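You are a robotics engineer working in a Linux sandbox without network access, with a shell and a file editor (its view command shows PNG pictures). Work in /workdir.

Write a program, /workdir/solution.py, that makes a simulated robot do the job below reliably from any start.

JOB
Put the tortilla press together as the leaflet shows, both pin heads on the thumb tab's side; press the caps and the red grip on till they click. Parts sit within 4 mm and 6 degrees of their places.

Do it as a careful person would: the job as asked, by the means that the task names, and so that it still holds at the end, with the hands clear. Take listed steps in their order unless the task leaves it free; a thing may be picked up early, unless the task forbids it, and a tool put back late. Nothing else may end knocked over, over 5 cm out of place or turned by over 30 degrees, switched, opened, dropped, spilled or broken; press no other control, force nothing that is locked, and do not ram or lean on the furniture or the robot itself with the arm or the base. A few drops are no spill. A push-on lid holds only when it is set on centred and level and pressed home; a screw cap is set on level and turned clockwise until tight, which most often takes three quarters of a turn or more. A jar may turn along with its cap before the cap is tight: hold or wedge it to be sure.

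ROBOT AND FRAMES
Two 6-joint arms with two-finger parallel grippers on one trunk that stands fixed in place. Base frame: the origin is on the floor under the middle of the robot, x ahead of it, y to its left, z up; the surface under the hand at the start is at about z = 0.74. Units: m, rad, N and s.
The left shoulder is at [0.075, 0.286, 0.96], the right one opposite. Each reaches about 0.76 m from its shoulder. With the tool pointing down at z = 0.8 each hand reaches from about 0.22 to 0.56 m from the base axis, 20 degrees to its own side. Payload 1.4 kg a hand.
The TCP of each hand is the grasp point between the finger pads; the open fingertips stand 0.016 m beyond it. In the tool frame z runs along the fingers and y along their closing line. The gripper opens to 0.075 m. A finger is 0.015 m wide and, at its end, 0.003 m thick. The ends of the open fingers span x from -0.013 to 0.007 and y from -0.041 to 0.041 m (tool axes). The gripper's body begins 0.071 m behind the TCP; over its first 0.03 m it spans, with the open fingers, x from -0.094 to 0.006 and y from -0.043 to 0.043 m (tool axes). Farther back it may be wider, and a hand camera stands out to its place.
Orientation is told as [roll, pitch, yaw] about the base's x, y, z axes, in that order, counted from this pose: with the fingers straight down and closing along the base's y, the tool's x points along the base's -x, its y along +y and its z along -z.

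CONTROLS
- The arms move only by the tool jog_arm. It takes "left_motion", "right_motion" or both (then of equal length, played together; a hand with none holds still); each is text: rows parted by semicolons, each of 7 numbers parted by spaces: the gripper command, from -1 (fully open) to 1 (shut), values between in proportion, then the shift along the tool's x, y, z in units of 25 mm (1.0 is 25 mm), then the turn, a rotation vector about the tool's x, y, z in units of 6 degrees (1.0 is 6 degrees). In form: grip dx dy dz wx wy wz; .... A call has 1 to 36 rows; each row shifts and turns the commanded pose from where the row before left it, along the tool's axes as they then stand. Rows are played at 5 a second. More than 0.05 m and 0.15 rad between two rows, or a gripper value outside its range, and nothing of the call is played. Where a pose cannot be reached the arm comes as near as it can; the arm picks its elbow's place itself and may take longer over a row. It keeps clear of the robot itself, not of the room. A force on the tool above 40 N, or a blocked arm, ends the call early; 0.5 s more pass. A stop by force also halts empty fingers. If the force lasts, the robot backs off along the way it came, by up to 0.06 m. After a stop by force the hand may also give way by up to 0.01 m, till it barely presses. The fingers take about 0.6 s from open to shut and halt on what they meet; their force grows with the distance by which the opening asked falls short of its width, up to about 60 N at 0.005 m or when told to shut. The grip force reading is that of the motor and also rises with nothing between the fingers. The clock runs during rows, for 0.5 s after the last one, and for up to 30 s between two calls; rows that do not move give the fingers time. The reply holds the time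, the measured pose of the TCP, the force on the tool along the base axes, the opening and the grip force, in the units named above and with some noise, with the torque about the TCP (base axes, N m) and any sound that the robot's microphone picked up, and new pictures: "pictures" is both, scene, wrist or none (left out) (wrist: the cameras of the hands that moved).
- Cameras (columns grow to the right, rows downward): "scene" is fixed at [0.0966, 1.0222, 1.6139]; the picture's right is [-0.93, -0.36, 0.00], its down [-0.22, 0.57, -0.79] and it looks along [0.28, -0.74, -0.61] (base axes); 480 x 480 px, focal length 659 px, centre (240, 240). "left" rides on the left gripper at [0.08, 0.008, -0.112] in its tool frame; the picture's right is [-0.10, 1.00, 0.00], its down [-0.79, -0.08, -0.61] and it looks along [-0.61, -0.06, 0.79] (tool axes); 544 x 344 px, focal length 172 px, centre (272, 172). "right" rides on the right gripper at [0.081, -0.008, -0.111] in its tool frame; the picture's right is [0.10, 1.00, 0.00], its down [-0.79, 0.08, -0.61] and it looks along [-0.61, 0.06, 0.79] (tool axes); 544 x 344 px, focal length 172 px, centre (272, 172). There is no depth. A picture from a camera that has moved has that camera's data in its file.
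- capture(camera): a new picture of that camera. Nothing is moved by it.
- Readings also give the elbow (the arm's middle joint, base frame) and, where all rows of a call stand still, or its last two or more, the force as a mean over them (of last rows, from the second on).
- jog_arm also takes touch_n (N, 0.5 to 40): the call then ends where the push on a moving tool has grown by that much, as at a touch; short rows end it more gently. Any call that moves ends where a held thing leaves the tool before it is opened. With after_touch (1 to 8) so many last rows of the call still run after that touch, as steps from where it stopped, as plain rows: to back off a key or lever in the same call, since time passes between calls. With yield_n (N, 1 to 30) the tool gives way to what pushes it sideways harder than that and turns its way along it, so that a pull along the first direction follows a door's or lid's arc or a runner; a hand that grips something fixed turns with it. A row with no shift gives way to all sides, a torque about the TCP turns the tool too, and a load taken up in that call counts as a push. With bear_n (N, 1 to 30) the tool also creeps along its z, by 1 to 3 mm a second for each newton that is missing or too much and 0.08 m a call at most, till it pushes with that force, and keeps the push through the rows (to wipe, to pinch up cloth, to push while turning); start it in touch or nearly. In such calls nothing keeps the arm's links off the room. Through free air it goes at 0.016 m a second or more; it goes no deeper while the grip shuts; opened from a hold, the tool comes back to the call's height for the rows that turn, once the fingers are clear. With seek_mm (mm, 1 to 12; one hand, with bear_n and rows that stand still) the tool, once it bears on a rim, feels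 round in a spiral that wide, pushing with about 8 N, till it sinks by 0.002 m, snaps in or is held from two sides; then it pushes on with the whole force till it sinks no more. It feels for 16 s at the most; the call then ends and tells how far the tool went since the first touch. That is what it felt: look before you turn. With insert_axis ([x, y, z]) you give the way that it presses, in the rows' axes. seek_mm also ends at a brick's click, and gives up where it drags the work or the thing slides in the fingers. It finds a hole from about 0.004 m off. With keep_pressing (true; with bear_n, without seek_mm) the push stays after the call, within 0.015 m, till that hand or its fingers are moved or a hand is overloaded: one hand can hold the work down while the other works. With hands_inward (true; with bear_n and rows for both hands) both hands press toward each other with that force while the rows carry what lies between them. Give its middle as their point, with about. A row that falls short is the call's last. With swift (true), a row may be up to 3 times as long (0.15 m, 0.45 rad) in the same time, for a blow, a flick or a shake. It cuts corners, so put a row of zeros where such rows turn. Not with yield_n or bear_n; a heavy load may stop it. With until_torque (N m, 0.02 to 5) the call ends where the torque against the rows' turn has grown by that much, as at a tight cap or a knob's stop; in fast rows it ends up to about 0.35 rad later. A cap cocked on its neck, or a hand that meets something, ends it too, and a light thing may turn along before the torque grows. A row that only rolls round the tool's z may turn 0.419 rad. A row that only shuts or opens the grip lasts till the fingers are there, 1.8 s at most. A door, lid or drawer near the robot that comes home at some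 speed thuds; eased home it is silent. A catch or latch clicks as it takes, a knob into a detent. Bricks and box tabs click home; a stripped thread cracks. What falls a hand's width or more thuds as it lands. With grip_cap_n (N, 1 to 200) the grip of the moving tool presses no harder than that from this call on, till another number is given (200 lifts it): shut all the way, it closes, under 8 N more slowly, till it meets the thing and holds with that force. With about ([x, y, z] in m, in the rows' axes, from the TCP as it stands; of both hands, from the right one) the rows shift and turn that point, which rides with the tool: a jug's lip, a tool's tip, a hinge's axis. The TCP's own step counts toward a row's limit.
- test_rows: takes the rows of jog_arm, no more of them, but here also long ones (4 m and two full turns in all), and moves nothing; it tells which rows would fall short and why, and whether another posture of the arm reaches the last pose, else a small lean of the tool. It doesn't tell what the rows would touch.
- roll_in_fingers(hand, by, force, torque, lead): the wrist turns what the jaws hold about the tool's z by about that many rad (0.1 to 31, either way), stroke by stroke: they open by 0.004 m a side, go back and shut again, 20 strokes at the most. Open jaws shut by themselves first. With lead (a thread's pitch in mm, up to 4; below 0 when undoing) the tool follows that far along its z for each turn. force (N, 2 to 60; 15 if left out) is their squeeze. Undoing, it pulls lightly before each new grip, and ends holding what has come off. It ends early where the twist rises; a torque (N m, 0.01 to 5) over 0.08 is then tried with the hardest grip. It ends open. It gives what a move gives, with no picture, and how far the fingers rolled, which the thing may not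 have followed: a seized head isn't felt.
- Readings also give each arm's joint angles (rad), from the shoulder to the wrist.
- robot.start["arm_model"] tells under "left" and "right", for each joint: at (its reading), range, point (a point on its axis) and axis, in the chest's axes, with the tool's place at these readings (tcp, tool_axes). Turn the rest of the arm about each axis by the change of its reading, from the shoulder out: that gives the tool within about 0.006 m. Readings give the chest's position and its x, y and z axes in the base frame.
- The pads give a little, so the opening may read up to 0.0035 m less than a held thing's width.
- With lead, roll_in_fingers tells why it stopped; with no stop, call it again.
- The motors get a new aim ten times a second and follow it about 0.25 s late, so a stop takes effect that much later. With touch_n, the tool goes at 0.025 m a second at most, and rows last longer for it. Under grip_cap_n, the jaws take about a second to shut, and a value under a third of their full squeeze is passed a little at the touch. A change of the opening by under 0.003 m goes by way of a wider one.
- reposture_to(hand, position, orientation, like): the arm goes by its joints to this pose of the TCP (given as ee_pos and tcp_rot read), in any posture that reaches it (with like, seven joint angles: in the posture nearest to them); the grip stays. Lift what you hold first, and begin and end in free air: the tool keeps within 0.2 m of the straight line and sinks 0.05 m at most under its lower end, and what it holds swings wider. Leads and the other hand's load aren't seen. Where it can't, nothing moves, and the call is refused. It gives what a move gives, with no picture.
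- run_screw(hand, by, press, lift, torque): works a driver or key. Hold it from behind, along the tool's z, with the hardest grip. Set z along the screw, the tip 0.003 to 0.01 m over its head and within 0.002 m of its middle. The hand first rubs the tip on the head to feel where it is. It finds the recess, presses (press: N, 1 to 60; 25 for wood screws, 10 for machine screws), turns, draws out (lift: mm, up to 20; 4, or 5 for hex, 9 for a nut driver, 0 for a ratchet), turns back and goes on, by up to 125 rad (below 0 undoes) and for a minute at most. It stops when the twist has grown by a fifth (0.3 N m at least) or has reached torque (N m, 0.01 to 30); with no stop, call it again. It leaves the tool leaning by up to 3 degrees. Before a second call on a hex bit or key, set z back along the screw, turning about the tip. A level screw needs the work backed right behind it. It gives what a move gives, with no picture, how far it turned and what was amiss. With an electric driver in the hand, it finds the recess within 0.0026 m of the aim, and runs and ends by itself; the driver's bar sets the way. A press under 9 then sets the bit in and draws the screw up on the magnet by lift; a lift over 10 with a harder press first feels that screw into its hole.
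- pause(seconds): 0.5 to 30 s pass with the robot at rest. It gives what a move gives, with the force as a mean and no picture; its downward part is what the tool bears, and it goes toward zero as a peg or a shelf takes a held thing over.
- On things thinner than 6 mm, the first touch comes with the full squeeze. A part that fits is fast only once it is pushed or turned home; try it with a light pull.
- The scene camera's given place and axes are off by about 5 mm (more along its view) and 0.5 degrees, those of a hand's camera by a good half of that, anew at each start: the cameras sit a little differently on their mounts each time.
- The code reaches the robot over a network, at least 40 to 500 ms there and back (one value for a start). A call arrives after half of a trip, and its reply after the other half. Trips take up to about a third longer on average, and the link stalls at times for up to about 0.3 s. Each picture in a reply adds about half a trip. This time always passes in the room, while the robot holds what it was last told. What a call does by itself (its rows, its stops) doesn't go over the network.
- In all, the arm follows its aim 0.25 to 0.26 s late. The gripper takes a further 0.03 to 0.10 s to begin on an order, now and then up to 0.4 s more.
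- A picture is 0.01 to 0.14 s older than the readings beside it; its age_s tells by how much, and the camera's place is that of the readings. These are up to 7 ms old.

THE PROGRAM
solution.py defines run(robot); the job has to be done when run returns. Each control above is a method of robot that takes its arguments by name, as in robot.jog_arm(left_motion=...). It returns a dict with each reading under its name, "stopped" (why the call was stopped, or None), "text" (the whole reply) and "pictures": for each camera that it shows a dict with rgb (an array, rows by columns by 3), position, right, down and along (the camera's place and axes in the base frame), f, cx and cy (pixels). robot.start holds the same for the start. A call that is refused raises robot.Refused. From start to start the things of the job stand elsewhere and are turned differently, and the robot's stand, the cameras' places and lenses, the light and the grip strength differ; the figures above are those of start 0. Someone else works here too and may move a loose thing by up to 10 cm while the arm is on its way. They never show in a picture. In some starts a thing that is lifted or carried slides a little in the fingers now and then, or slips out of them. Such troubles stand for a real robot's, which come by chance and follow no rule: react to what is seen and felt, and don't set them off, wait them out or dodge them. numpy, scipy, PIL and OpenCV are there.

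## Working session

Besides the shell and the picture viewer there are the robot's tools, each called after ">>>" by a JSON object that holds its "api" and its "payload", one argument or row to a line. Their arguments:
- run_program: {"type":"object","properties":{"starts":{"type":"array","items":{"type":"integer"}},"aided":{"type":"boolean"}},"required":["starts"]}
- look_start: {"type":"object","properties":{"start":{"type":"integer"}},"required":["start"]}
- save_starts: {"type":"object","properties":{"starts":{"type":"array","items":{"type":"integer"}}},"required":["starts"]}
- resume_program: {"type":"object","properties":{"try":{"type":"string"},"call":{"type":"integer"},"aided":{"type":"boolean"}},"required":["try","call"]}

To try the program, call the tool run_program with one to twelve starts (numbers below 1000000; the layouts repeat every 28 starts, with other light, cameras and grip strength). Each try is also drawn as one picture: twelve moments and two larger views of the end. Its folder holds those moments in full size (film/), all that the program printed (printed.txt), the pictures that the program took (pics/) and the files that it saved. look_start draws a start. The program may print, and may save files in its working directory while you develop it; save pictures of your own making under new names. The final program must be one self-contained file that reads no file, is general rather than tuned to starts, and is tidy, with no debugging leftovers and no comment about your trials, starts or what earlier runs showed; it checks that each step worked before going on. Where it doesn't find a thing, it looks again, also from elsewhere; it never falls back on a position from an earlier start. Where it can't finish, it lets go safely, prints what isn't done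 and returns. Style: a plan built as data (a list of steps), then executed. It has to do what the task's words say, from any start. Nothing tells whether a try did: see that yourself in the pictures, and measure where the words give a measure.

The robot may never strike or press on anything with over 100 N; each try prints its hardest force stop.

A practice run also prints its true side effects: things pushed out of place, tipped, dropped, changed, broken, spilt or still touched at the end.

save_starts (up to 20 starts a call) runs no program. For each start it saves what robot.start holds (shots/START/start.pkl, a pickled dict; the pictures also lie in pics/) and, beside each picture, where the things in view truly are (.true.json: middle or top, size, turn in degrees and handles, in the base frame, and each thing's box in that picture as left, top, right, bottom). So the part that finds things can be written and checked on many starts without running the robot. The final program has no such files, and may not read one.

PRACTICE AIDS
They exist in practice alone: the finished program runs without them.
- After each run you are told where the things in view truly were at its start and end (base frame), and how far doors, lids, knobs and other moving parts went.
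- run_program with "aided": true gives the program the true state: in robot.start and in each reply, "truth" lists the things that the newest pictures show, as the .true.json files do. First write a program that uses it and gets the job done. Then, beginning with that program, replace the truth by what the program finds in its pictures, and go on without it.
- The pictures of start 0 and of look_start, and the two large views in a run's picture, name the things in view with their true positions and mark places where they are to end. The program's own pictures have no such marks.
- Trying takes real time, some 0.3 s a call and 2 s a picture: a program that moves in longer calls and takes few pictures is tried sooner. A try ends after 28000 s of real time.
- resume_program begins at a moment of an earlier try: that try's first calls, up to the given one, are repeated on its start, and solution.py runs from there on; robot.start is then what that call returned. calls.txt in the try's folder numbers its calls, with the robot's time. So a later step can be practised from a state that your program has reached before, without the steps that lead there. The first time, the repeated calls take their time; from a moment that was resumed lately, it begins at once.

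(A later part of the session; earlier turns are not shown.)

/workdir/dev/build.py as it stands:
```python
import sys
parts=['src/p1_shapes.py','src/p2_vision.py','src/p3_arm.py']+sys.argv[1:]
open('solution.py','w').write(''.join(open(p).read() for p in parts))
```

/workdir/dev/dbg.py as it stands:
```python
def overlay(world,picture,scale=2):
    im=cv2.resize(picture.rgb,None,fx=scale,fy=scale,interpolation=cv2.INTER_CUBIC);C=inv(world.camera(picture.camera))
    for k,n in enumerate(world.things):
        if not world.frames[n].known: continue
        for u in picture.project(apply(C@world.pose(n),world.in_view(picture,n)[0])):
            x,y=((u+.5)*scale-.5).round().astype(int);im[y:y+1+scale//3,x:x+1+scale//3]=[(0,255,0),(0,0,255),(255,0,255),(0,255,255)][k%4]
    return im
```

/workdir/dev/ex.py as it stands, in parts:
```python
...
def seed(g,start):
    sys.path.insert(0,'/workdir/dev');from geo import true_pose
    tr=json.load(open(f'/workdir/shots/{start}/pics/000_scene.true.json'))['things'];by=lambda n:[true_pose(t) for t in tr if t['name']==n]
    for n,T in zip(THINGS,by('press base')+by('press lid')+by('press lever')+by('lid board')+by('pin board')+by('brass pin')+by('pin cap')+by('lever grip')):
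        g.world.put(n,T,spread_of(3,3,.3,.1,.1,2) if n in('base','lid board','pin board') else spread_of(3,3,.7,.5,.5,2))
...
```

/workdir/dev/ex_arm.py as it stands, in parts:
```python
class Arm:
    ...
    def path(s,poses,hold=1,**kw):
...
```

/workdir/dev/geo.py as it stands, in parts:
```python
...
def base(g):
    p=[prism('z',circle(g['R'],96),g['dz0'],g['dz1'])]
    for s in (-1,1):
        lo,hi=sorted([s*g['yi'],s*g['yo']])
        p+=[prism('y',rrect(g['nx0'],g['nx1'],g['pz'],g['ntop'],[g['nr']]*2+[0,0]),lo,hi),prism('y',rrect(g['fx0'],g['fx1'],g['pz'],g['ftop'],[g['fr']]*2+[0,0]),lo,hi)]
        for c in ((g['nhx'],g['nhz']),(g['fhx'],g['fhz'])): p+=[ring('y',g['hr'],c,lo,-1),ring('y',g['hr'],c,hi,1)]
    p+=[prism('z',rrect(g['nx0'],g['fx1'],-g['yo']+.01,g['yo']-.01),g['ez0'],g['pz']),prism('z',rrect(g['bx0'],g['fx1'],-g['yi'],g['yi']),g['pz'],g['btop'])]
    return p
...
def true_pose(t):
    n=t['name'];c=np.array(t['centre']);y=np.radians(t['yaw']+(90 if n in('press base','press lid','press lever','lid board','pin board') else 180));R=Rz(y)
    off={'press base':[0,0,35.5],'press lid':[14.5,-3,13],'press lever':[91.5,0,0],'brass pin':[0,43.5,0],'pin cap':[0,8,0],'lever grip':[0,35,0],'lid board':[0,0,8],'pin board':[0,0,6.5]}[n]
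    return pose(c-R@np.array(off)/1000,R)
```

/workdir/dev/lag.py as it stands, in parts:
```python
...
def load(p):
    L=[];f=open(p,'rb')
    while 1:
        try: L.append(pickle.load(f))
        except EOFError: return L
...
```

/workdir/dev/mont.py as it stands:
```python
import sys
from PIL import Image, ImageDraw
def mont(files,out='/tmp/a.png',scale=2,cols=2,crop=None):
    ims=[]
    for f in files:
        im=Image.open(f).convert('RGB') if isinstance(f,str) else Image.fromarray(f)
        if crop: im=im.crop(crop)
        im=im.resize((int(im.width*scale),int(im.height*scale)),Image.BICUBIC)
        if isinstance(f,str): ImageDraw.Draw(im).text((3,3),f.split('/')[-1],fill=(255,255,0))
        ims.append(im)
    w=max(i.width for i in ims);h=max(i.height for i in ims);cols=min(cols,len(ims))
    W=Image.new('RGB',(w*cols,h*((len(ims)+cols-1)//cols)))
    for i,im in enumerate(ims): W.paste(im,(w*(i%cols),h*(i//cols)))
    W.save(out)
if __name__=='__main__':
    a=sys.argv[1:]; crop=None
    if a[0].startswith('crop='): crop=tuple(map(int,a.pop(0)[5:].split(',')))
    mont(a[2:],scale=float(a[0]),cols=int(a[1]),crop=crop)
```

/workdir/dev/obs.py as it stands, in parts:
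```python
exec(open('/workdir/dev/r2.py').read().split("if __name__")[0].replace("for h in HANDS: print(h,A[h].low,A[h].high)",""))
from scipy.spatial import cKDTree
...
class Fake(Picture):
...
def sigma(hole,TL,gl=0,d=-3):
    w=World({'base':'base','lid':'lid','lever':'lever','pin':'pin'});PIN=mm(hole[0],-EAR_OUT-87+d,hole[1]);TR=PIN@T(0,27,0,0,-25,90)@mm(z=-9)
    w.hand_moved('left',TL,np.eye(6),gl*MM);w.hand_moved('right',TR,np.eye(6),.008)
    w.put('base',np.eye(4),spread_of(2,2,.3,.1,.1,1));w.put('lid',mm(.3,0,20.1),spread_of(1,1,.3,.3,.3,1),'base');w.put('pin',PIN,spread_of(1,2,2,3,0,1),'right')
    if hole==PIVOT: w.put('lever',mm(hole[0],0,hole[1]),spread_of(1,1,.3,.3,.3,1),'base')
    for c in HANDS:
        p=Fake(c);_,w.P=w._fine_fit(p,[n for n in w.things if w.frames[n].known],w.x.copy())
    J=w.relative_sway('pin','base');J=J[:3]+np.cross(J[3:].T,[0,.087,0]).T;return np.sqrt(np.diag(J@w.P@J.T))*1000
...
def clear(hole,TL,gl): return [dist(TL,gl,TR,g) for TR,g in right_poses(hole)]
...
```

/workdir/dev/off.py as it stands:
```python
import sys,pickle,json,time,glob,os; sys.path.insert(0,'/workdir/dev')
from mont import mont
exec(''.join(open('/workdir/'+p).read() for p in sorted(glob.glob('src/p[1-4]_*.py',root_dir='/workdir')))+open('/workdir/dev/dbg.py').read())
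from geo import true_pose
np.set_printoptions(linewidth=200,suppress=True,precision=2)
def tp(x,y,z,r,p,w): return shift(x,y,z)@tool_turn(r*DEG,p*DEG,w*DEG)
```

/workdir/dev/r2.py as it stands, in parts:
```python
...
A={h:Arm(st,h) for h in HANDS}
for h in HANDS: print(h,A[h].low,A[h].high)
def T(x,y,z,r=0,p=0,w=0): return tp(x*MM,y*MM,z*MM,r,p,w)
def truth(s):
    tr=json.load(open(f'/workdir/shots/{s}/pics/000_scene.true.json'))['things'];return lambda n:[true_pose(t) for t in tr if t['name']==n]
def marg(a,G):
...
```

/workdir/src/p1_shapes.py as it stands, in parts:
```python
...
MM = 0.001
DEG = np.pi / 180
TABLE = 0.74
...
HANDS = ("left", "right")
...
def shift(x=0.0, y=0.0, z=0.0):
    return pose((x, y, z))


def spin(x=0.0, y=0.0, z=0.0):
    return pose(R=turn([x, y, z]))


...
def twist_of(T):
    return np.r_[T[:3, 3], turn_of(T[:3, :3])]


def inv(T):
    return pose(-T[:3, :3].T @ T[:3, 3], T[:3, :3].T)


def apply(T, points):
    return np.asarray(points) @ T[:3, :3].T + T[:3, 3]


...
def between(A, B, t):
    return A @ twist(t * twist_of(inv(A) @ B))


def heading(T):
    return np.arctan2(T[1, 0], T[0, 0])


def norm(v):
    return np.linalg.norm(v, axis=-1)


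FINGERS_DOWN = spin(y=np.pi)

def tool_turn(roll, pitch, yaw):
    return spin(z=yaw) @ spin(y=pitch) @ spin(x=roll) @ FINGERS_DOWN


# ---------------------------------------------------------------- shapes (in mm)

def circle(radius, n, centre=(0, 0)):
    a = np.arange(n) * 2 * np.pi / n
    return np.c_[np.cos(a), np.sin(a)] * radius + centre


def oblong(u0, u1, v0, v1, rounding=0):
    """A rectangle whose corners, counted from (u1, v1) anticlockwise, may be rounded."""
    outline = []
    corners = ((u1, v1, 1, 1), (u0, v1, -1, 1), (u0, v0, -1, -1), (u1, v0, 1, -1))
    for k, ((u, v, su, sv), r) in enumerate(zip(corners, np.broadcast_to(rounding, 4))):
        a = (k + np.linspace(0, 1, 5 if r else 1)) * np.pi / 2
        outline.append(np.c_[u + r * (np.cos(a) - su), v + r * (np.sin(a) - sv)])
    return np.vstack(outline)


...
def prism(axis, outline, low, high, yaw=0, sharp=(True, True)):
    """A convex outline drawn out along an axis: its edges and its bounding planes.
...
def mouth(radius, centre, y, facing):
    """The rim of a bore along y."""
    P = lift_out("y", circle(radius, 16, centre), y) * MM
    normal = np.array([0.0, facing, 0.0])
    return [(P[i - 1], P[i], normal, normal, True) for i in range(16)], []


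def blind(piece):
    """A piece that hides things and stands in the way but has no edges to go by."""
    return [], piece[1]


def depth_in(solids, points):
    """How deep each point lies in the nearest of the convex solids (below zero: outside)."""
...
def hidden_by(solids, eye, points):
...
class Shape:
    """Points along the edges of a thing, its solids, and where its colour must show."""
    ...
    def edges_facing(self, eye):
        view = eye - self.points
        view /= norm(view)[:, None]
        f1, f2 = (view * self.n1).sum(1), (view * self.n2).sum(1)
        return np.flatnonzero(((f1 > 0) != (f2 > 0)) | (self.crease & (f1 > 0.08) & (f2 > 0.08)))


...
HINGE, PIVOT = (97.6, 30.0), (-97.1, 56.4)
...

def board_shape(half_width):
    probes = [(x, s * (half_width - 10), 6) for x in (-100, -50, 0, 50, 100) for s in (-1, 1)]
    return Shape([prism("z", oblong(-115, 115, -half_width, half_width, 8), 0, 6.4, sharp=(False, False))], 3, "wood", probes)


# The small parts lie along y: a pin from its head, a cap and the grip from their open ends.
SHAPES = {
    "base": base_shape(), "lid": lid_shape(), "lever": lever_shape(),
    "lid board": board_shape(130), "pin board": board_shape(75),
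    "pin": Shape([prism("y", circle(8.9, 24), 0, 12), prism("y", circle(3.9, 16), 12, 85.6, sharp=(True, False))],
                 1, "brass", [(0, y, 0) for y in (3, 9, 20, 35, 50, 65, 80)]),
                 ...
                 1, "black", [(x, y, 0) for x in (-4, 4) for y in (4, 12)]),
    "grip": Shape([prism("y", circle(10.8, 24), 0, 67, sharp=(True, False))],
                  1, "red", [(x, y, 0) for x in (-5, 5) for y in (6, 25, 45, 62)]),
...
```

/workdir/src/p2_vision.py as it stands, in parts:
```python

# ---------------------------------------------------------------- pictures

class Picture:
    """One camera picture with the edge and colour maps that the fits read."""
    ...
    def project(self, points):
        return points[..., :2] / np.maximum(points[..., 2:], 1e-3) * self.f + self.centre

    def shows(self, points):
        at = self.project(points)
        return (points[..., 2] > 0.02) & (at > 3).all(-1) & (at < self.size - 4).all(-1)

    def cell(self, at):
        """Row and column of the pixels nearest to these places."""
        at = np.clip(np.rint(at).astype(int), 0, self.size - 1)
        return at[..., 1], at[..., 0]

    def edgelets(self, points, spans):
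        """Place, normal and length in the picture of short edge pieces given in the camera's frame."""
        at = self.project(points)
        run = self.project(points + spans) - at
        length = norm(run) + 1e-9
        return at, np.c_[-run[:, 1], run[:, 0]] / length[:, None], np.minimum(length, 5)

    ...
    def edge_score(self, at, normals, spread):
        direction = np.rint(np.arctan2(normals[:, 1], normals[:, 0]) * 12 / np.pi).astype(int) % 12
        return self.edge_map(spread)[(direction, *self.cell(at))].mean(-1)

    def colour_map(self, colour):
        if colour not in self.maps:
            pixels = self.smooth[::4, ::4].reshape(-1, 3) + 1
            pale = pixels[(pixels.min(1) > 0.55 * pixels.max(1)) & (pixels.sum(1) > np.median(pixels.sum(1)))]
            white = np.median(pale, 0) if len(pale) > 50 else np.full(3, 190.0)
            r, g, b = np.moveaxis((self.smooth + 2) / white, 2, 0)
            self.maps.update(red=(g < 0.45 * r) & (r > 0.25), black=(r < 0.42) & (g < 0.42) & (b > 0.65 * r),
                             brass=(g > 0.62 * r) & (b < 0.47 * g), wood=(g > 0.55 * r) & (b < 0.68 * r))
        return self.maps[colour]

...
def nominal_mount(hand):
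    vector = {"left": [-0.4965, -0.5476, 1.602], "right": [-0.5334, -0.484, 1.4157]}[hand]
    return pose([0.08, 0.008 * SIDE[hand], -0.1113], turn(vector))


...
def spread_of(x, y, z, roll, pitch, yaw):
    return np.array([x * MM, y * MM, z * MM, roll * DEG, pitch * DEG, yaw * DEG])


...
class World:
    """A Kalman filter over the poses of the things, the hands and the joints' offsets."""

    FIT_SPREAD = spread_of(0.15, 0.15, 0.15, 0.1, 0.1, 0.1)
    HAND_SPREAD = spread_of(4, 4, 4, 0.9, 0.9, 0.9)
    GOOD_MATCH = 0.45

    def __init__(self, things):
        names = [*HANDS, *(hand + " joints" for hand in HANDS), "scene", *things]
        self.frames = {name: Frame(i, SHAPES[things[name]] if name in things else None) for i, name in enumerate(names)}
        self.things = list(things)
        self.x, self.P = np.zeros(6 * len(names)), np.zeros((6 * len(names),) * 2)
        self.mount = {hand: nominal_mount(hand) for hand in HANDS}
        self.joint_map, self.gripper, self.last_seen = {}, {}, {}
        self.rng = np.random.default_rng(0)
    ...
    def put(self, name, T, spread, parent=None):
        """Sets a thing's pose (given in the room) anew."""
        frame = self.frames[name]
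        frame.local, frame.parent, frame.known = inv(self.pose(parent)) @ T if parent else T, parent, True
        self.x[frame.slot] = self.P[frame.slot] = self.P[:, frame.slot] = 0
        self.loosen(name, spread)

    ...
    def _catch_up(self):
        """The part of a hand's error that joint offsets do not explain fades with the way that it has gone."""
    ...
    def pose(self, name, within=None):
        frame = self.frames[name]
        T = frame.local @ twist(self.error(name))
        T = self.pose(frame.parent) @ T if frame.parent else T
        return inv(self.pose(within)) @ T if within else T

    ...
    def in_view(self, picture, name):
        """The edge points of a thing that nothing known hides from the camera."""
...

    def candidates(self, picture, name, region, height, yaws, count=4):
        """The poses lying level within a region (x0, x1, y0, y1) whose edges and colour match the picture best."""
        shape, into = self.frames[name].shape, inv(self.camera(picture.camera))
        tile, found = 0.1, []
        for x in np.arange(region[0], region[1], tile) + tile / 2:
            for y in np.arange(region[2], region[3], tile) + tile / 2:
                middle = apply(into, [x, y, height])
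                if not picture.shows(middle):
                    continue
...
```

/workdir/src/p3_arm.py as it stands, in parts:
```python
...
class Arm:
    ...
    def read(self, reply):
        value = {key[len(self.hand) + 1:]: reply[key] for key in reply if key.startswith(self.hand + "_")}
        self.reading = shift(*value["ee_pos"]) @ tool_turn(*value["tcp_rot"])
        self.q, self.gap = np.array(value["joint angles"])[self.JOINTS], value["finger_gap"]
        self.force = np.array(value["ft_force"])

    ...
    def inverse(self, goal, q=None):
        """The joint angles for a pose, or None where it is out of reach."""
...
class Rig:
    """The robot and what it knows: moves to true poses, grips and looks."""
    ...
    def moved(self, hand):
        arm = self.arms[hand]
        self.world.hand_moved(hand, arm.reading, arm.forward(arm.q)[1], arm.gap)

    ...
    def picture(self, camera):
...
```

```bash
cd /workdir; cat > dev/obs2.py <<'EOF'
exec(open('/workdir/dev/obs.py').read().split("\nif __name__")[0])
def at_cam(c,r,p,w): R=T(0,0,0,r,p,w);return shift(*(np.array(c)*MM-apply(R,[.08,0,-.112])))@R
for hole,L in ((HINGE,[((-58,55,96),10,-50,10),((-45,55,90),10,-50,25),((-30,40,90),0,-50,40),((-20,20,95),0,-50,45),((-40,60,90),0,-55,-70)]),
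  (PIVOT,[((x,y,z),0,p,w) for x,y,z in ((20,90,100),(40,70,100),(60,90,100),(60,40,100),(30,30,105),(90,60,100)) for p,w in((-55,-90),(-55,-110))])):
    for c,r,p,w in L:
        TL=at_cam(c,r,p,w);pc=apply(inv(TL@nominal_mount('left')),np.array([[hole[0],y,hole[1]] for y in (-30,-75,-115)]+[[hole[0],45,hole[1]]])*MM)
        qs=[A['left'].inverse(shift(.345,y,TABLE)@TL) for y in (-.046,.074)]
        print(c,r,p,w,'tcp',(TL[:3,3]*1000).round(),sigma(hole,TL),np.round(clear(hole,TL,0)),Fake('left').project(pc).round().tolist(),[None if q is None else round(np.minimum(q-A['left'].low,A['left'].high-q).min(),2) for q in qs])
EOF
OMP_NUM_THREADS=1 python3 dev/obs2.py | sed 's/np.float64//g'
```

```text
(-58, 55, 96) 10 -50 10 tcp [72. 98. 86.] [0.63 0.93 0.48] [64. 28. 59.] [[91.0, 125.0], [13.0, 132.0], [-69.0, 139.0], [196.0, 116.0]] [(0.66), (0.69)]
(-45, 55, 90) 10 -50 25 tcp [ 70. 130.  80.] [0.77 1.29 1.47] [75. 40. 72.] [[-54.0, 116.0], [-276.0, 113.0], [-667.0, 109.0], [136.0, 118.0]] [(0.6), (0.67)]
(-30, 40, 90) 0 -50 40 tcp [ 75. 128.  79.] [0.78 1.29 1.47] [72. 34. 68.] [[-121.0, 46.0], [-581.0, -39.0], [-2637.0, -421.0], [138.0, 94.0]] [(0.57), (0.67)]
(-20, 20, 95) 0 -50 45 tcp [ 77. 117.  84.] [0.79 1.29 1.47] [58. 22. 54.] [[-111.0, 14.0], [-735.0, -149.0], [-31163.0, -8096.0], [157.0, 84.0]] [(0.41), (0.64)]
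(-40, 60, 90) 0 -55 -70 tcp [  7. -69.  91.] [0.58 0.65 0.48] [17.  3. 16.] [[402.0, 70.0], [355.0, 95.0], [330.0, 109.0], [659.0, -70.0]] [(0.98), (0.61)]
(20, 90, 100) 0 -55 -90 tcp [ 20. -48. 101.] [0.65 0.66 0.54] [21. 17. 20.] [[105.0, 118.0], [151.0, 130.0], [176.0, 136.0], [-161.0, 49.0]] [(0.79), (0.63)]
(20, 90, 100) 0 -55 -110 tcp [-27. -39. 101.] [0.66 0.71 0.62] [9. 3. 9.] [[192.0, 122.0], [225.0, 130.0], [244.0, 134.0], [69.0, 93.0]] [(0.59), (0.49)]
(40, 70, 100) 0 -55 -90 tcp [ 40. -68. 101.] [0.65 0.58 0.44] [37. 37. 37.] [[41.0, 112.0], [113.0, 127.0], [148.0, 135.0], [-539.0, -11.0]] [(0.79), (0.64)]
(40, 70, 100) 0 -55 -110 tcp [ -7. -59. 101.] [0.66 0.62 0.5 ] [15.  3. 14.] [[155.0, 122.0], [198.0, 130.0], [222.0, 135.0], [-18.0, 88.0]] [(0.59), (0.5)]
(60, 90, 100) 0 -55 -90 tcp [ 60. -48. 101.] [0.64 0.59 0.46] [59. 57. 58.] [[54.0, 123.0], [113.0, 134.0], [145.0, 139.0], [-272.0, 65.0]] [(0.75), (0.6)]
(60, 90, 100) 0 -55 -110 tcp [ 13. -39. 101.] [0.65 0.66 0.56] [36. 16. 36.] [[163.0, 129.0], [198.0, 135.0], [220.0, 138.0], [39.0, 109.0]] [(0.56), (0.48)]
(60, 40, 100) 0 -55 -90 tcp [ 60. -98. 101.] [0.65 0.67 0.56] [57. 57. 57.] [[-93.0, 97.0], [45.0, 121.0], [103.0, 132.0], [-11987.0, -2012.0]] [(0.81), (0.66)]
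(60, 40, 100) 0 -55 -110 tcp [ 13. -89. 101.] [0.67 0.53 0.42] [17. 20. 16.] [[95.0, 118.0], [158.0, 128.0], [192.0, 134.0], [-213.0, 69.0]] [(0.6), (0.51)]
(30, 30, 105) 0 -55 -90 tcp [  30. -108.  106.] [0.7  0.83 0.66] [27. 27. 27.] [[-84.0, 65.0], [65.0, 105.0], [123.0, 121.0], [-23669.0, -6149.0]] [(0.85), (0.7)]
(30, 30, 105) 0 -55 -110 tcp [-17. -99. 106.] [0.68 0.57 0.43] [1. 1. 2.] [[98.0, 98.0], [168.0, 115.0], [204.0, 124.0], [-398.0, -24.0]] [(0.63), (0.53)]
(90, 60, 100) 0 -55 -90 tcp [ 90. -78. 101.] [0.65 0.66 0.54] [87. 87. 87.] [[-63.0, 116.0], [45.0, 131.0], [96.0, 138.0], [-1133.0, -32.0]] [(0.76), (0.62)]
(90, 60, 100) 0 -55 -110 tcp [ 43. -69. 101.] [0.65 0.55 0.45] [45. 48. 45.] [[108.0, 129.0], [158.0, 135.0], [188.0, 139.0], [-82.0, 106.0]] [(0.56), (0.49)]
```

```bash
cd /workdir
cat > dev/r3.py <<'EOF'
exec(open('/workdir/dev/off.py').read())
import collections
oth=collections.defaultdict(list)
def corners(t):
    c=np.array(t['centre'][:2]);y=np.radians(t['yaw']);R=np.array([[np.cos(y),-np.sin(y)],[np.sin(y),np.cos(y)]]);return c,R,np.array(t['size'][:2])/2
def d2(t,p):
    c,R,h=corners(t);return norm((np.abs((p-c)@R)-h).clip(0))
for s in range(28):
    seen={}
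    for f in glob.glob(f'shots/{s}/pics/*.true.json'):
        for t in json.load(open(f))['things']: seen[t['name']]=t
    for n,t in seen.items():
        if not n.startswith(('press','brass','pin','lever','lid')): oth[n].append([*t['centre'],t['foot_top_z'][1]])
    b=true_pose(seen['press base']);y0=b[1,3];out=[]
    for x,y in ((.345,np.clip(0,y0-.05,y0+.05)),(.345,np.clip(0,y0-.07,y0+.07)),(.345,0)):
        m=1
        for t in np.linspace(.1,1,10):
            B=between(b,shift(x,y,TABLE),t);pts=apply(B,np.c_[np.r_[circle(80,40),oblong(-113,115,-31,31)],np.zeros(44)]*MM)[:,:2]
            m=min(m,*(d2(seen[k],pts).min() for k in('lid board','pin board')))
        out.append(round(m*1000))
    st=pickle.load(open(f'shots/{s}/start.pkl','rb'))
    print(s,round(y0,3),round(heading(b)/DEG),out,st['left_ee_pos'],st['right_ee_pos'],st['chest position'],seen['press base']['foot_top_z'][0])
for n,v in oth.items(): v=np.array(v);print(n,len(v),v.min(0),v.max(0),'nearest',v[np.argmin(norm(v[:,:2]-[.45,0]))])
EOF
OMP_NUM_THREADS=1 python3 dev/r3.py
```

```text
0 -0.013 2 [38, 38, 38] [0.2639, 0.0646, 0.9698] [0.2503, -0.4798, 0.9659] [-0.0001, 0.0001, 0.9599] 0.74
1 0.013 5 [55, 55, 55] [0.271, 0.4483, 0.9976] [0.2507, -0.4736, 0.965] [-0.0, -0.0, 0.9598] 0.74
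2 0.019 -17 [57, 57, 57] [0.3203, 0.0961, 0.9688] [0.2559, -0.4744, 0.9871] [-0.0, -0.0002, 0.96] 0.74
3 0.086 -3 [1, 0, 0] [0.2993, 0.1442, 1.0188] [0.2823, -0.4404, 0.9975] [0.0001, -0.0001, 0.96] 0.74
4 0.056 12 [23, 17, 17] [0.2949, 0.1609, 1.0005] [0.2998, -0.147, 0.9984] [-0.0, 0.0001, 0.9599] 0.74Traceback (most recent call last):
  File "/workdir/dev/r3.py", line 19, in <module>
    m=min(m,*(d2(seen[k],pts).min() for k in('lid board','pin board')))
  File "/workdir/dev/r3.py", line 19, in <genexpr>
    m=min(m,*(d2(seen[k],pts).min() for k in('lid board','pin board')))
                 ~~~~^^^
KeyError: 'pin board'
```

```bash
cd /workdir; sed -i "s/for k in('lid board','pin board')))/for k in('lid board','pin board') if k in seen))/; s/for x,y in ((.345,np.clip(0,y0-.05,y0+.05)),(.345,np.clip(0,y0-.07,y0+.07)),(.345,0)):/for x,y in ((.345,np.clip(0,y0-.015,y0+.015)),(.345,np.clip(0,y0-.03,y0+.03)),(.33,np.clip(0,y0-.03,y0+.03)),(.345,np.clip(0,y0-.05,y0+.05))):/; s/,st\['chest position'\],seen\['press base'\]\['foot_top_z'\]\[0\])/,[(k[:3],seen[k]['centre'][:2],seen[k]['yaw']+90) for k in('lid board','pin board') if k in seen])/; s/out,st\['left_ee_pos'\],st\['right_ee_pos'\]/out/" dev/r3.py; OMP_NUM_THREADS=1 python3 dev/r3.py
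```

```text
0 -0.013 2 [38, 38, 38, 38] [('lid', [0.516, 0.297], 9.0), ('pin', [0.517, -0.205], 1.0)]
1 0.013 5 [55, 55, 56, 55] [('lid', [0.532, 0.283], 3.0), ('pin', [0.525, -0.205], 0.0)]
2 0.019 -17 [60, 57, 58, 57] [('lid', [0.522, 0.291], 1.0), ('pin', [0.525, -0.205], 0.0)]
3 0.086 -3 [26, 16, 17, 1] [('lid', [0.522, 0.409], 6.0), ('pin', [0.525, -0.105], 0.0)]
4 0.056 12 [52, 40, 41, 23] [('lid', [0.535, 0.345], -6.0), ('pin', [0.511, -0.158], 2.0)]
5 0.085 -7 [61, 62, 62, 64] [('lid', [0.534, 0.355], 1.0)]
6 0.044 1 [40, 44, 44, 45] [('lid', [0.515, 0.301], 8.0), ('pin', [0.525, -0.205], 0.0)]
7 0.025 4 [64, 59, 61, 59] [('lid', [0.52, 0.301], 4.0), ('pin', [0.525, -0.205], 0.0)]
8 0.05 -5 [40, 42, 42, 44] [('lid', [0.522, 0.302], 4.0), ('pin', [0.525, -0.205], 0.0)]
9 0.09 2 [49, 51, 51, 53] [('lid', [0.538, 0.346], -6.0), ('pin', [0.525, -0.155], 0.0)]
10 0.026 -2 [67, 68, 68, 68] [('lid', [0.526, 0.304], 4.0)]
11 0.124 -9 [61, 53, 54, 37] [('lid', [0.526, 0.393], -2.0), ('pin', [0.525, -0.105], 0.0)]
12 -0.031 -13 [52, 42, 43, 41] [('lid', [0.526, 0.239], -1.0), ('pin', [0.525, -0.255], 0.0)]
13 0.083 2 [52, 53, 53, 46] [('lid', [0.53, 0.344], 3.0), ('pin', [0.525, -0.155], 0.0)]
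14 0.016 -2 [55, 55, 55, 55] [('lid', [0.539, 0.279], -1.0), ('pin', [0.525, -0.205], 0.0)]
15 0.039 8 [38, 39, 40, 40] [('lid', [0.54, 0.284], -2.0)]
16 0.013 -15 [55, 55, 55, 55] [('lid', [0.531, 0.284], 2.0), ('pin', [0.525, -0.205], 0.0)]
17 0.101 -19 [79, 80, 80, 82] [('lid', [0.522, 0.388], 0.0)]
18 0.003 16 [51, 51, 51, 51] [('lid', [0.517, 0.316], 7.0), ('pin', [0.525, -0.205], 0.0)]
19 0.072 -1 [68, 70, 70, 72] [('lid', [0.525, 0.349], -1.0)]
20 0.021 -9 [78, 79, 79, 79] [('lid', [0.541, 0.306], -5.0)]
21 0.047 12 [52, 55, 55, 57] [('lid', [0.521, 0.317], 8.0), ('pin', [0.525, -0.205], 0.0)]
22 -0.044 0 [20, 11, 12, 2] [('lid', [0.538, 0.193], -1.0), ('pin', [0.525, -0.305], 0.0)]
23 -0.068 -7 [34, 35, 35, 37] [('lid', [0.519, 0.24], 7.0), ('pin', [0.525, -0.255], 0.0)]
24 -0.096 -2 [56, 57, 57, 49] [('lid', [0.542, 0.187], -4.0), ('pin', [0.525, -0.305], 0.0)]
25 -0.001 2 [76, 76, 76, 76] [('lid', [0.531, 0.287], 1.0)]
26 -0.006 12 [70, 70, 70, 70] [('lid', [0.531, 0.281], 2.0)]
27 0.02 -1 [58, 57, 58, 57] [('lid', [0.531, 0.292], 6.0), ('pin', [0.525, -0.205], 0.0)]
```

```bash
cd /workdir; python3 - <<'EOF'
from PIL import Image
import sys; sys.path.insert(0,'dev')
from mont import mont
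import numpy as np
fs=[('runs/005_start1/pics/016_right.png',None),('runs/005_start1/pics/014_right.png',None),('runs/005_start1/pics/022_right.png',None),('runs/005_start1/pics/024_right.png',None),('runs/005_start1/pics/013_right.png',None),('runs/005_start1/pics/020_right.png',None)]
out=[]
for f,_ in fs:
    a=np.array(Image.open(f).convert('RGB')).astype(int);m=(a[...,0]>90)&(a[...,1]<0.4*a[...,0])&(a[...,2]<0.4*a[...,0]);ys,xs=np.nonzero(m[:200])
    cx,cy=int(np.median(xs)),int(np.median(ys));out.append(np.array(Image.open(f).convert('RGB').crop((cx-70,cy-55,cx+70,cy+55))))
mont(out,scale=3.4,cols=3)
EOF
cat > dev/r4.py <<'EOF'
exec(open('/workdir/dev/r2.py').read().split("if __name__")[0].replace("for h in HANDS: print(h,A[h].low,A[h].high)",""))
for y in (-.056,0,.05,.084):
    for x in (.475,.50,.52):
        print(y,x,[(p,r,round(A['right'].inverse(T(x*1000,y*1000,808,r,p,0))[2],2)) for p in (-10,-15,-20,-25,-30) for r in (0,15) if A['right'].inverse(T(x*1000,y*1000,808,r,p,0)) is not None][:5])
for s in range(28):
    for P in truth(s)('lever grip'):
        print(s,P[:2,3],[(l,p) for l in (0,5,10,15,20,25) for p in (-10,-20) if all(A['right'].inverse(shift(z=z)@shift(*P[:3,3])@spin(z=heading(P))@spin(y=-l*DEG)@T(0,45,0,0,p,90)@shift(z=-.013)) is not None for z in (0,.07))][:3])
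EOF
OMP_NUM_THREADS=1 python3 dev/r4.py | sed 's/np.float64//g'
```

```text
-0.056 0.475 [(-10, 0, (1.08)), (-10, 15, (1.31)), (-15, 0, (1.23)), (-15, 15, (1.45)), (-20, 0, (1.37))]
-0.056 0.5 [(-10, 0, (0.84)), (-10, 15, (1.13)), (-15, 0, (1.05)), (-15, 15, (1.28)), (-20, 0, (1.21))]
-0.056 0.52 [(-10, 0, (0.54)), (-10, 15, (0.94)), (-15, 0, (0.86)), (-15, 15, (1.13)), (-20, 0, (1.06))]
0 0.475 [(-10, 0, (0.71)), (-10, 15, (1.11)), (-15, 0, (0.94)), (-15, 15, (1.26)), (-20, 0, (1.11))]
0 0.5 [(-10, 15, (0.88)), (-15, 0, (0.67)), (-15, 15, (1.07)), (-20, 0, (0.92)), (-20, 15, (1.23))]
0 0.52 [(-10, 15, (0.61)), (-15, 15, (0.89)), (-20, 0, (0.69)), (-20, 15, (1.08)), (-25, 0, (0.94))]
0.05 0.475 [(-10, 15, (0.82)), (-15, 15, (1.02)), (-20, 0, (0.75)), (-20, 15, (1.17)), (-25, 0, (0.95))]
0.05 0.5 [(-15, 15, (0.77)), (-20, 15, (0.98)), (-25, 0, (0.72)), (-25, 15, (1.14)), (-30, 0, (0.94))]
0.05 0.52 [(-15, 15, (0.4)), (-20, 15, (0.78)), (-25, 15, (0.99)), (-30, 0, (0.75)), (-30, 15, (1.15))]
0.084 0.475 [(-10, 15, (0.41)), (-15, 15, (0.77)), (-20, 15, (0.97)), (-25, 0, (0.6)), (-25, 15, (1.12))]
0.084 0.5 [(-20, 15, (0.72)), (-25, 15, (0.94)), (-30, 0, (0.57)), (-30, 15, (1.1))]
0.084 0.52 [(-25, 15, (0.73)), (-30, 15, (0.95))]
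0 [ 0.6  -0.24] [(10, -10), (10, -20), (15, -10)]
1 [ 0.61 -0.24] [(10, -10), (10, -20), (15, -10)]
2 [ 0.61 -0.24] [(10, -10), (10, -20), (15, -10)]
3 [ 0.61 -0.14] [(15, -20), (20, -10), (20, -20)]
4 [ 0.6  -0.19] [(10, -10), (10, -20), (15, -10)]
5 [ 0.61 -0.19] [(10, -20), (15, -10), (15, -20)]
6 [ 0.61 -0.24] [(10, -10), (10, -20), (15, -10)]
7 [ 0.61 -0.24] [(10, -10), (10, -20), (15, -10)]
8 [ 0.61 -0.24] [(10, -10), (10, -20), (15, -10)]
9 [ 0.61 -0.19] [(10, -20), (15, -10), (15, -20)]
10 [ 0.61 -0.24] [(10, -10), (10, -20), (15, -10)]
11 [ 0.61 -0.14] [(15, -20), (20, -10), (20, -20)]
12 [ 0.61 -0.29] [(10, -10), (10, -20), (15, -10)]
13 [ 0.61 -0.19] [(10, -20), (15, -10), (15, -20)]
14 [ 0.61 -0.24] [(10, -10), (10, -20), (15, -10)]
15 [ 0.61 -0.24] [(10, -10), (10, -20), (15, -10)]
16 [ 0.61 -0.24] [(10, -10), (10, -20), (15, -10)]
17 [ 0.61 -0.14] [(15, -20), (20, -10), (20, -20)]
18 [ 0.61 -0.24] [(10, -10), (10, -20), (15, -10)]
19 [ 0.61 -0.19] [(10, -20), (15, -10), (15, -20)]
20 [ 0.61 -0.24] [(10, -10), (10, -20), (15, -10)]
21 [ 0.61 -0.24] [(10, -10), (10, -20), (15, -10)]
22 [ 0.61 -0.34] [(10, -10), (10, -20), (15, -10)]
23 [ 0.61 -0.29] [(10, -10), (10, -20), (15, -10)]
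24 [ 0.61 -0.34] [(10, -10), (10, -20), (15, -10)]
25 [ 0.61 -0.24] [(10, -10), (10, -20), (15, -10)]
26 [ 0.61 -0.24] [(10, -10), (10, -20), (15, -10)]
27 [ 0.61 -0.24] [(10, -10), (10, -20), (15, -10)]
```

View /tmp/a.png

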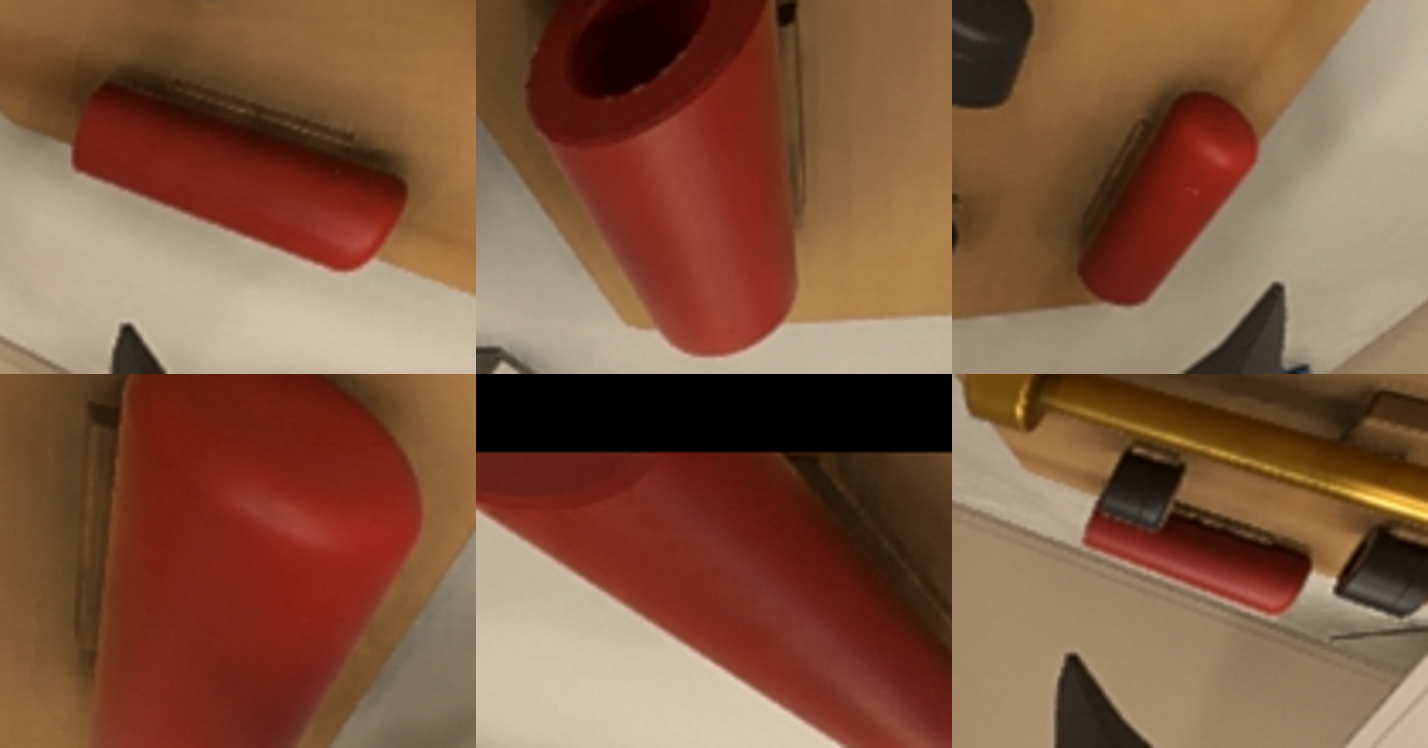

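```bash
cd /workdir; cp -r src src_old1; python3 - <<'EOF'
s=open('src/p1_shapes.py').read()
s=s.replace('''def board_shape(half_width):
    probes = [(x, s * (half_width - 10), 6) for x in (-100, -50, 0, 50, 100) for s in (-1, 1)]
    return Shape([prism("z", oblong(-115, 115, -half_width, half_width, 8), 0, 6.4, sharp=(False, False))], 3, "wood", probes)


''','')
s=s.replace('''    "lid board": board_shape(130), "pin board": board_shape(75),
''','')
s=s.replace('''def blind(piece):
    """A piece that hides things and stands in the way but has no edges to go by."""
    return [], piece[1]


''','')
s=s.replace('''Shape([prism("y", circle(10.8, 24), 0, 67, sharp=(True, False))],''','''Shape([prism("y", circle(10.8, 24), 0, 67, sharp=(True, False)), mouth(6.3, (0, 0), 0, -1)],''')
s=s.replace('''def tool_turn(roll, pitch, yaw):
    return spin(z=yaw) @ spin(y=pitch) @ spin(x=roll) @ FINGERS_DOWN
''','''def tool_turn(roll, pitch, yaw):
    return spin(z=yaw) @ spin(y=pitch) @ spin(x=roll) @ FINGERS_DOWN


def mm(x=0.0, y=0.0, z=0.0):
    return shift(x * MM, y * MM, z * MM)


def degrees(x=0.0, y=0.0, z=0.0):
    return spin(x * DEG, y * DEG, z * DEG)


def tool_at(x, y, z, roll=0.0, pitch=0.0, yaw=0.0):
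    """A pose of the tool, in mm and degrees."""
    return mm(x, y, z) @ tool_turn(roll * DEG, pitch * DEG, yaw * DEG)


def levelled(T):
    return shift(*T[:3, 3]) @ spin(z=heading(T))
''')
open('src/p1_shapes.py','w').write(s)

s=open('src/p2_vision.py').read()
s=s.replace(''',
                             brass=(g > 0.62 * r) & (b < 0.47 * g), wood=(g > 0.55 * r) & (b < 0.68 * r))''',''',
                             brass=(g > 0.62 * r) & (b < 0.47 * g))''')
i=s.index('    def candidates(')
s=s[:i]+'''    def _candidates(self, picture, name, height, yaws, radius):
        """The poses lying level below the camera whose edges and colour match the picture best."""
        shape, camera = self.frames[name].shape, self.camera(picture.camera)
        into, tile, found = inv(camera), 0.1, []
        for corner in np.stack(np.meshgrid(*[np.arange(-4, 5) * tile] * 2), -1).reshape(-1, 2):
            middle = np.r_[camera[:2, 3] + corner, height]
            if norm(corner - [0.1, 0]) > radius:
                continue
            steps = np.arange(-tile / 2, tile / 2, 3 * MM if shape.colour else 4 * MM)
            grid = np.stack(np.meshgrid(steps, steps, [0.0]), -1).reshape(-1, 3)
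            grid = grid[picture.shows(apply(into, middle + grid))]
            for hand in HANDS:
                back = inv(self.pose(hand))
                grid = grid[~hidden_by(self.gripper[hand], apply(back, camera[:3, 3]), apply(back, middle + grid))]
            for yaw in yaws:
                A = into @ shift(*middle) @ spin(z=yaw)
                offsets, bonus = grid, np.zeros(len(grid))
                if shape.colour:
                    probes = apply(A, shape.probes) + (grid @ into[:3, :3].T)[:, None]
                    bonus = picture.colour_map(shape.colour)[picture.cell(picture.project(probes))].mean(1)
                    offsets, bonus = grid[bonus > 0.4], bonus[bonus > 0.4]
                if len(offsets) == 0:
                    continue
                eye = inv(A)[:3, 3]
                i = self.rng.permutation(shape.edges_facing(eye))[:200]
                i = i[~hidden_by(shape.solids, eye, shape.points[i])]
                points = apply(A, shape.points[i])
                normals = picture.edgelets(points, shape.spans[i] @ A[:3, :3].T)[1]
                at = picture.project(points + (offsets @ into[:3, :3].T)[:, None])
                score = picture.edge_score(at, normals, 2) + 0.5 * bonus
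                found.append((score.max(), shift(*(offsets[score.argmax()] + middle)) @ spin(z=yaw)))
        return [T for _, T in sorted(found, key=lambda item: -item[0])]

    def _is_taken(self, name, T):
        """Whether another thing of the same kind is known to lie there."""
        shape = self.frames[name].shape
        middle = shape.points.mean(0)
        return any(norm(apply(self.pose(other), middle) - apply(T, middle)) < 0.02 for other in self.things
                   if other != name and self.frames[other].known and self.frames[other].shape is shape)

    def _colour_share(self, picture, name):
        shape, A = self.frames[name].shape, inv(self.camera(picture.camera)) @ self.pose(name)
        if not shape.colour:
            return 1.0
        return picture.colour_map(shape.colour)[picture.cell(picture.project(apply(A, shape.probes)))].mean()

    def find(self, picture, name, height, yaws, radius, spread):
        """Searches a picture for a thing whose place is not known; tells whether it was found."""
        self._catch_up()
        frame, before, tried, results = self.frames[name], (self.x.copy(), self.P.copy()), [], []
        for T in self._candidates(picture, name, height, yaws, radius):
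            if self._is_taken(name, T) or any(norm(twist_of(inv(T) @ other) * [1, 1, 1, 0, 0, 0.05]) < 0.02 for other in tried):
                continue
            tried.append(T)
            self.put(name, T, spread)
            match = self.fit(picture, [name]).get(name, 0)
            whole = len(self.in_view(picture, name)[0]) / len(frame.shape.edges_facing(
                apply(inv(self.pose(name)), self.camera(picture.camera)[:3, 3])))
            results.append((match * min(1, whole / 0.5) * min(1, self._colour_share(picture, name) / 0.5), T, self.x, self.P))
            self.x, self.P = before[0].copy(), before[1].copy()
            if len(tried) == 5:
                break
        match, *state = max(results, key=lambda result: result[0], default=[0])
        frame.known = match > self.SURE_MATCH
        if frame.known:
            frame.local, self.x, self.P = state
        return frame.known
'''
s=s.replace("    GOOD_MATCH = 0.45\n","    GOOD_MATCH, SURE_MATCH = 0.45, 0.55\n")
open('src/p2_vision.py','w').write(s)
EOF
cat > dev/t3.py <<'EOF'
exec(open('/workdir/dev/off.py').read())
TH={'base':'base','lid':'lid','lever':'lever','pin1':'pin','pin2':'pin','cap1':'cap','cap2':'cap','grip':'grip'}
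H={"base": TABLE, "lid": 0.7555, "lever": 0.767, "pin": 0.7567, "cap": 0.757, "grip": 0.759}
NM={'base':'press base','lid':'press lid','lever':'press lever','pin':'brass pin','cap':'pin cap','grip':'lever grip'}
_fit=World.fit;M=[]
def fit(s,p,n): r=_fit(s,p,n);M.append(round(list(r.values())[0],2) if r else 0);return r
World.fit=fit
wide=int(sys.argv[1])
for s in map(int,sys.argv[2:]):
    L=pickle.load(open(f'runs/011_start{s}/log.pkl','rb'))
    class R: start=L[0]
    g=Rig(R,TH);w=g.world
    tr=json.load(open(f'/workdir/shots/{s}/pics/000_scene.true.json'))['things']
    for h,rep,names in (('left',L[1],['lid','lever','base']),('right',L[2],['base','grip','pin1','pin2','cap1','cap2'])):
        p=Picture(h,rep['pictures'][h]);a=g.arms[h];a.reading=p.given_pose@a.tool_in_camera;a.q=a.inverse(a.reading);g.moved(h)
        w.fit(p,w.things)
        for n in names:
            if w.frames[n].known: continue
            k=TH[n];M.clear();t0=time.time()
            ok=w.find(p,n,H[k],np.arange(-180,180,6)*DEG if wide else np.arange(-24,25,6)*DEG,0.3 if k in('base','lid','lever') else 0.23,spread_of(5,5,.3 if k=='base' else 2,.3,.3,4))
            P=w.pose(n);T=[true_pose(t) for t in tr if t['name']==NM[k]]
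            e=min([twist_of(inv(t)@P) for t in T],key=lambda e:norm(e[:3])) if T else np.full(6,np.nan)
            print(s,h[0],n,ok,M,(e[:3]*1000).round(),(e[5]/DEG).round(),'%.1fs'%(time.time()-t0))
EOF
OMP_NUM_THREADS=1 python3 dev/t3.py 0 2 4 7 10 12 14 17 20 24 26 | sed 's/np.float64//g; s/[()]//g'
```

```text
2 l lid True [0.7, 0.37, 0.36, 0.27, 0.17] [  4. -10.  -1.] -1.0 1.9s
2 l lever True [0.71, 0.41, 0.36, 0.44, 0.41] [ 3. -9. -1.] -2.0 1.1s
2 l base True [0.73, 0.42, 0.16, 0.31, 0.25] [ -5. -15.   1.] -2.0 1.4s
2 r grip True [0.85, 0.71, 0.45, 0.57] [-11. -15.   1.] -1.0 0.3s
2 r pin1 False [0.65] [-15. -20.  -0.] 0.0 0.2s
2 r pin2 False [0.88] [-15. -20.  -0.] 0.0 0.2s
2 r cap1 True [0.91, 0.88, 0.75, 0.74, 0.75] [-10. -14.  -0.] -6.0 0.2s
2 r cap2 True [0.88, 0.74, 0.74, 0, 0] [-11. -14.  -0.] 0.0 0.2s
4 l lid True [0.74, 0.45, 0.38, 0.38, 0.73] [11. -3. -1.] -1.0 1.9s
4 l lever True [0.77, 0.42, 0.6, 0.53, 0.39] [ 5. -2. -2.] -2.0 1.3s
4 l base True [0.81, 0.4, 0.55, 0.41, 0.3] [-4. -6.  1.] -2.0 1.5s
4 r grip True [0.88, 0.52, 0.61, 0.48] [-1. -6. -0.] -1.0 0.3s
4 r pin1 True [0.75, 0.72, 0.53, 0.45, 0.4] [-4. -4. -1.] 1.0 0.5s
4 r pin2 False [0.35, 0.54, 0.57] [-24. -27.  -0.] -20.0 0.4s
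4 r cap1 True [0.96, 0.94, 0.75, 0.63, 0.7] [-2. -5. -0.] -1.0 0.3s
4 r cap2 True [0.94, 0.74, 0.65, 0.67, 0] [-3. -6.  0.] -2.0 0.2s
7 l lid True [0.75, 0.39, 0.28, 0.37, 0.39] [13. -4. -1.] -4.0 1.9s
7 l lever True [0.87, 0.44, 0.53, 0.87, 0.45] [-10.  12.  -1.] -7.0 1.2s
7 l base True [0.85, 0.5, 0.33, 0.24, 0.27] [-36.   8.   0.] -8.0 1.5s
7 r grip True [0.81, 0.8, 0.56, 0.53, 0.61] [-34.  -4.   0.] -3.0 0.3s
7 r pin1 True [0.7, 0.78, 0.58, 0.55, 0.56] [21.  1. -0.] -3.0 0.5s
7 r pin2 True [0.61, 0.43, 0.4] [17. -5. -1.] -7.0 0.4s
7 r cap1 True [0.96, 0.88, 0.78, 0, 0] [-34.  -4.   0.] -6.0 0.2s
7 r cap2 True [0.88, 0, 0, 0.71, 0.89] [-29.  -3.  -0.] 4.0 0.2s
10 l lid True [0.74, 0.36, 0.37, 0.29, 0.34] [12. -5. -1.] -4.0 1.6s
10 l lever True [0.84, 0.52, 0.47, 0.4, 0.84] [ 2.  1. -0.] -4.0 1.0s
10 l base True [0.76, 0.43, 0.28, 0.18, 0.28] [-11.  -5.   1.] -3.0 1.2s
10 r grip True [0.83, 0.56, 0.59, 0.67, 0.39] [-11.  -6.   1.] -1.0 0.3s
10 r pin1 True [0.73, 0.57, 0.56, 0.6, 0.69] [-13.  -3.  -1.] -2.0 0.5s
10 r pin2 True [0.57, 0.49, 0.45, 0.42, 0.43] [-18.  -0.  -0.] -5.0 0.5s
10 r cap1 True [0.9, 0.94, 0.86, 0.77, 0.69] [-12.  -6.  -0.] -2.0 0.2s
10 r cap2 True [0.9, 0.87, 0.71, 0, 0] [-12.  -5.  -0.] -14.0 0.2s
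12 l lid True [0.76, 0.44, 0.37, 0.53, 0.44] [-0. -0. -0.] -2.0 1.7s
12 l lever True [0.79, 0.51, 0.51, 0.53, 0.35] [-7. -0. -1.] -1.0 1.1s
12 l base True [0.22, 0.29, 0.87, 0.35, 0.3] [-11.  -1.   1.] -2.0 1.2s
12 r grip True [0.85, 0.73, 0.78, 0.53, 0.48] [-8.  1.  1.] -1.0 0.3s
12 r pin1 True [0.65, 0.64, 0.77, 0.62, 0.45] [-12.   7.   1.] -1.0 0.5s
12 r pin2 False [0.33, 0.82, 0.28] [-5. 41. -0.] 18.0 0.3s
12 r cap1 True [0.93, 0.94, 0.7, 0.72, 0.67] [-8.  6. -0.] -0.0 0.2s
12 r cap2 True [0.93, 0.68, 0.72, 0, 0] [-9.  5. -0.] -0.0 0.2s
14 l lid True [0.75, 0.41, 0.4, 0.27, 0.14] [ 7. -4. -1.] -1.0 1.5s
14 l lever True [0.75, 0.36, 0.79, 0.56, 0.75] [ 4. -5. -2.] -1.0 0.9s
14 l base True [0.86, 0.47, 0.31, 0.34, 0.3] [-1. -6.  1.] -2.0 1.4s
14 r grip True [0.88, 0.74, 0.55, 0.53] [-2. -9.  0.] -1.0 0.3s
14 r pin1 False [0.89, 0.64, 0.66, 0.61, 0.37] [-26. -37.  -0.] -24.0 0.6s
14 r pin2 True [0.88, 0.78, 0.64, 0.52, 0.51] [ -4. -16.  -1.] -0.0 0.5s
14 r cap1 True [0.87, 0.93, 0.75, 0.69, 0.84] [ -2. -12.  -0.] -1.0 0.2s
14 r cap2 True [0.87, 0.84, 0.47, 0, 0] [ -3. -12.  -0.] -11.0 0.2s
17 l lid True [0.76, 0.41, 0.47, 0.42, 0.46] [-5.  1. -0.] 0.0 1.9s
17 l lever True [0.79, 0.34, 0.43, 0.42, 0.6] [-7. -1. -1.] 1.0 1.2s
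17 l base True [0.78, 0.47, 0.38, 0.42, 0.32] [ 0. -2.  1.] 1.0 1.4s
17 r grip True [0.82, 0.62, 0.59, 0.59] [ 3. -2.  0.] 0.0 0.3s
17 r pin1 False [0.69, 0.73, 0.64] [-4. -6. -0.] -12.0 0.4s
17 r pin2 False [0.7, 0.53, 0.65] [-4. -6. -0.] -12.0 0.4s
17 r cap1 True [0.82, 0.82, 0.85, 0.9, 0.33] [ 5. -2. -0.] 11.0 0.2s
17 r cap2 True [0.82, 0.85, 0.45, 0, 0.23] [ 5. -1. -0.] 17.0 0.2s
20 l lid True [0.77, 0.55, 0.28, 0.77, 0.37] [ 8. -6. -1.] -3.0 1.8s
20 l lever True [0.85, 0.85, 0.51, 0.55, 0.39] [-0. -3. -0.] -3.0 1.1s
20 l base True [0.83, 0.48, 0.38, 0.29, 0.32] [-11. -10.   1.] -3.0 1.5s
20 r grip True [0.88, 0.84, 0.75, 0.72, 0.64] [ -9. -10.   1.] -1.0 0.3s
20 r pin1 True [0.78, 0.73, 0.76, 0.53] [-10.  -7.  -1.] -1.0 0.5s
20 r pin2 False [0.61, 0.37, 0.4] [ 15. -48.  -0.] 18.0 0.3s
20 r cap1 True [0.95, 0.87, 0.85, 0, 0.49] [-8. -9. -0.] 1.0 0.2s
20 r cap2 True [0.87, 0.85, 0, 0.56, 0] [-8. -8. -0.] -11.0 0.2s
24 l lid True [0.73, 0.41, 0.39, 0.33, 0.36] [ 5. -6. -1.] 1.0 1.8s
24 l lever True [0.81, 0.34, 0.41, 0.63, 0.59] [ 5. -6. -0.] 0.0 1.1s
24 l base False [0.44, 0.26, 0.15, 0.23, 0.28] [110. 272.   0.] -16.0 1.3s
24 r base True [0.81, 0.55, 0.49, 0.39, 0.35] [10. -5.  1.] 1.0 1.3s
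24 r grip True [0.86, 0.7, 0.56, 0.49] [18. -5.  1.] 2.0 0.4s
24 r pin1 True [0.74, 0.73, 0.66, 0.46, 0.62] [15. -8. -0.] 3.0 0.6s
24 r pin2 False [0.55, 0.47, 0.45] [ 35. -42.  -0.] 18.0 0.3s
24 r cap1 True [0.9, 0.99, 0.9, 0.68, 0.68] [15. -6.  0.] 0.0 0.2s
24 r cap2 True [0.9, 0.9, 0, 0, 0] [18. -7. -0.] 10.0 0.2s
26 l lid True [0.76, 0.4, 0.41, 0.31, 0.44] [ 3. -1. -1.] -1.0 1.9s
26 l lever True [0.78, 0.47, 0.57, 0.58, 0.5] [ 1.  1. -2.] -1.0 1.1s
26 l base True [0.84, 0.31, 0.41, 0.29, 0.35] [-4. -0.  1.] -1.0 1.3s
26 r grip True [0.87, 0.72, 0.58, 0.63, 0.44] [-5. -3.  0.] -1.0 0.4s
26 r pin1 True [0.7, 0.79, 0.6, 0.57, 0.5] [-6. -3. -1.] -1.0 0.6s
26 r pin2 False [0.62, 0.58, 0.44, 0.5, 0.62] [ 5.  1. -0.] 24.0 0.5s
26 r cap1 True [0.87, 0.93, 0.91, 0.74, 0.75] [-4. -3. -0.] -0.0 0.3s
26 r cap2 True [0.87, 0.91, 0, 0.49, 0] [-5. -2. -0.] -11.0 0.2s
```

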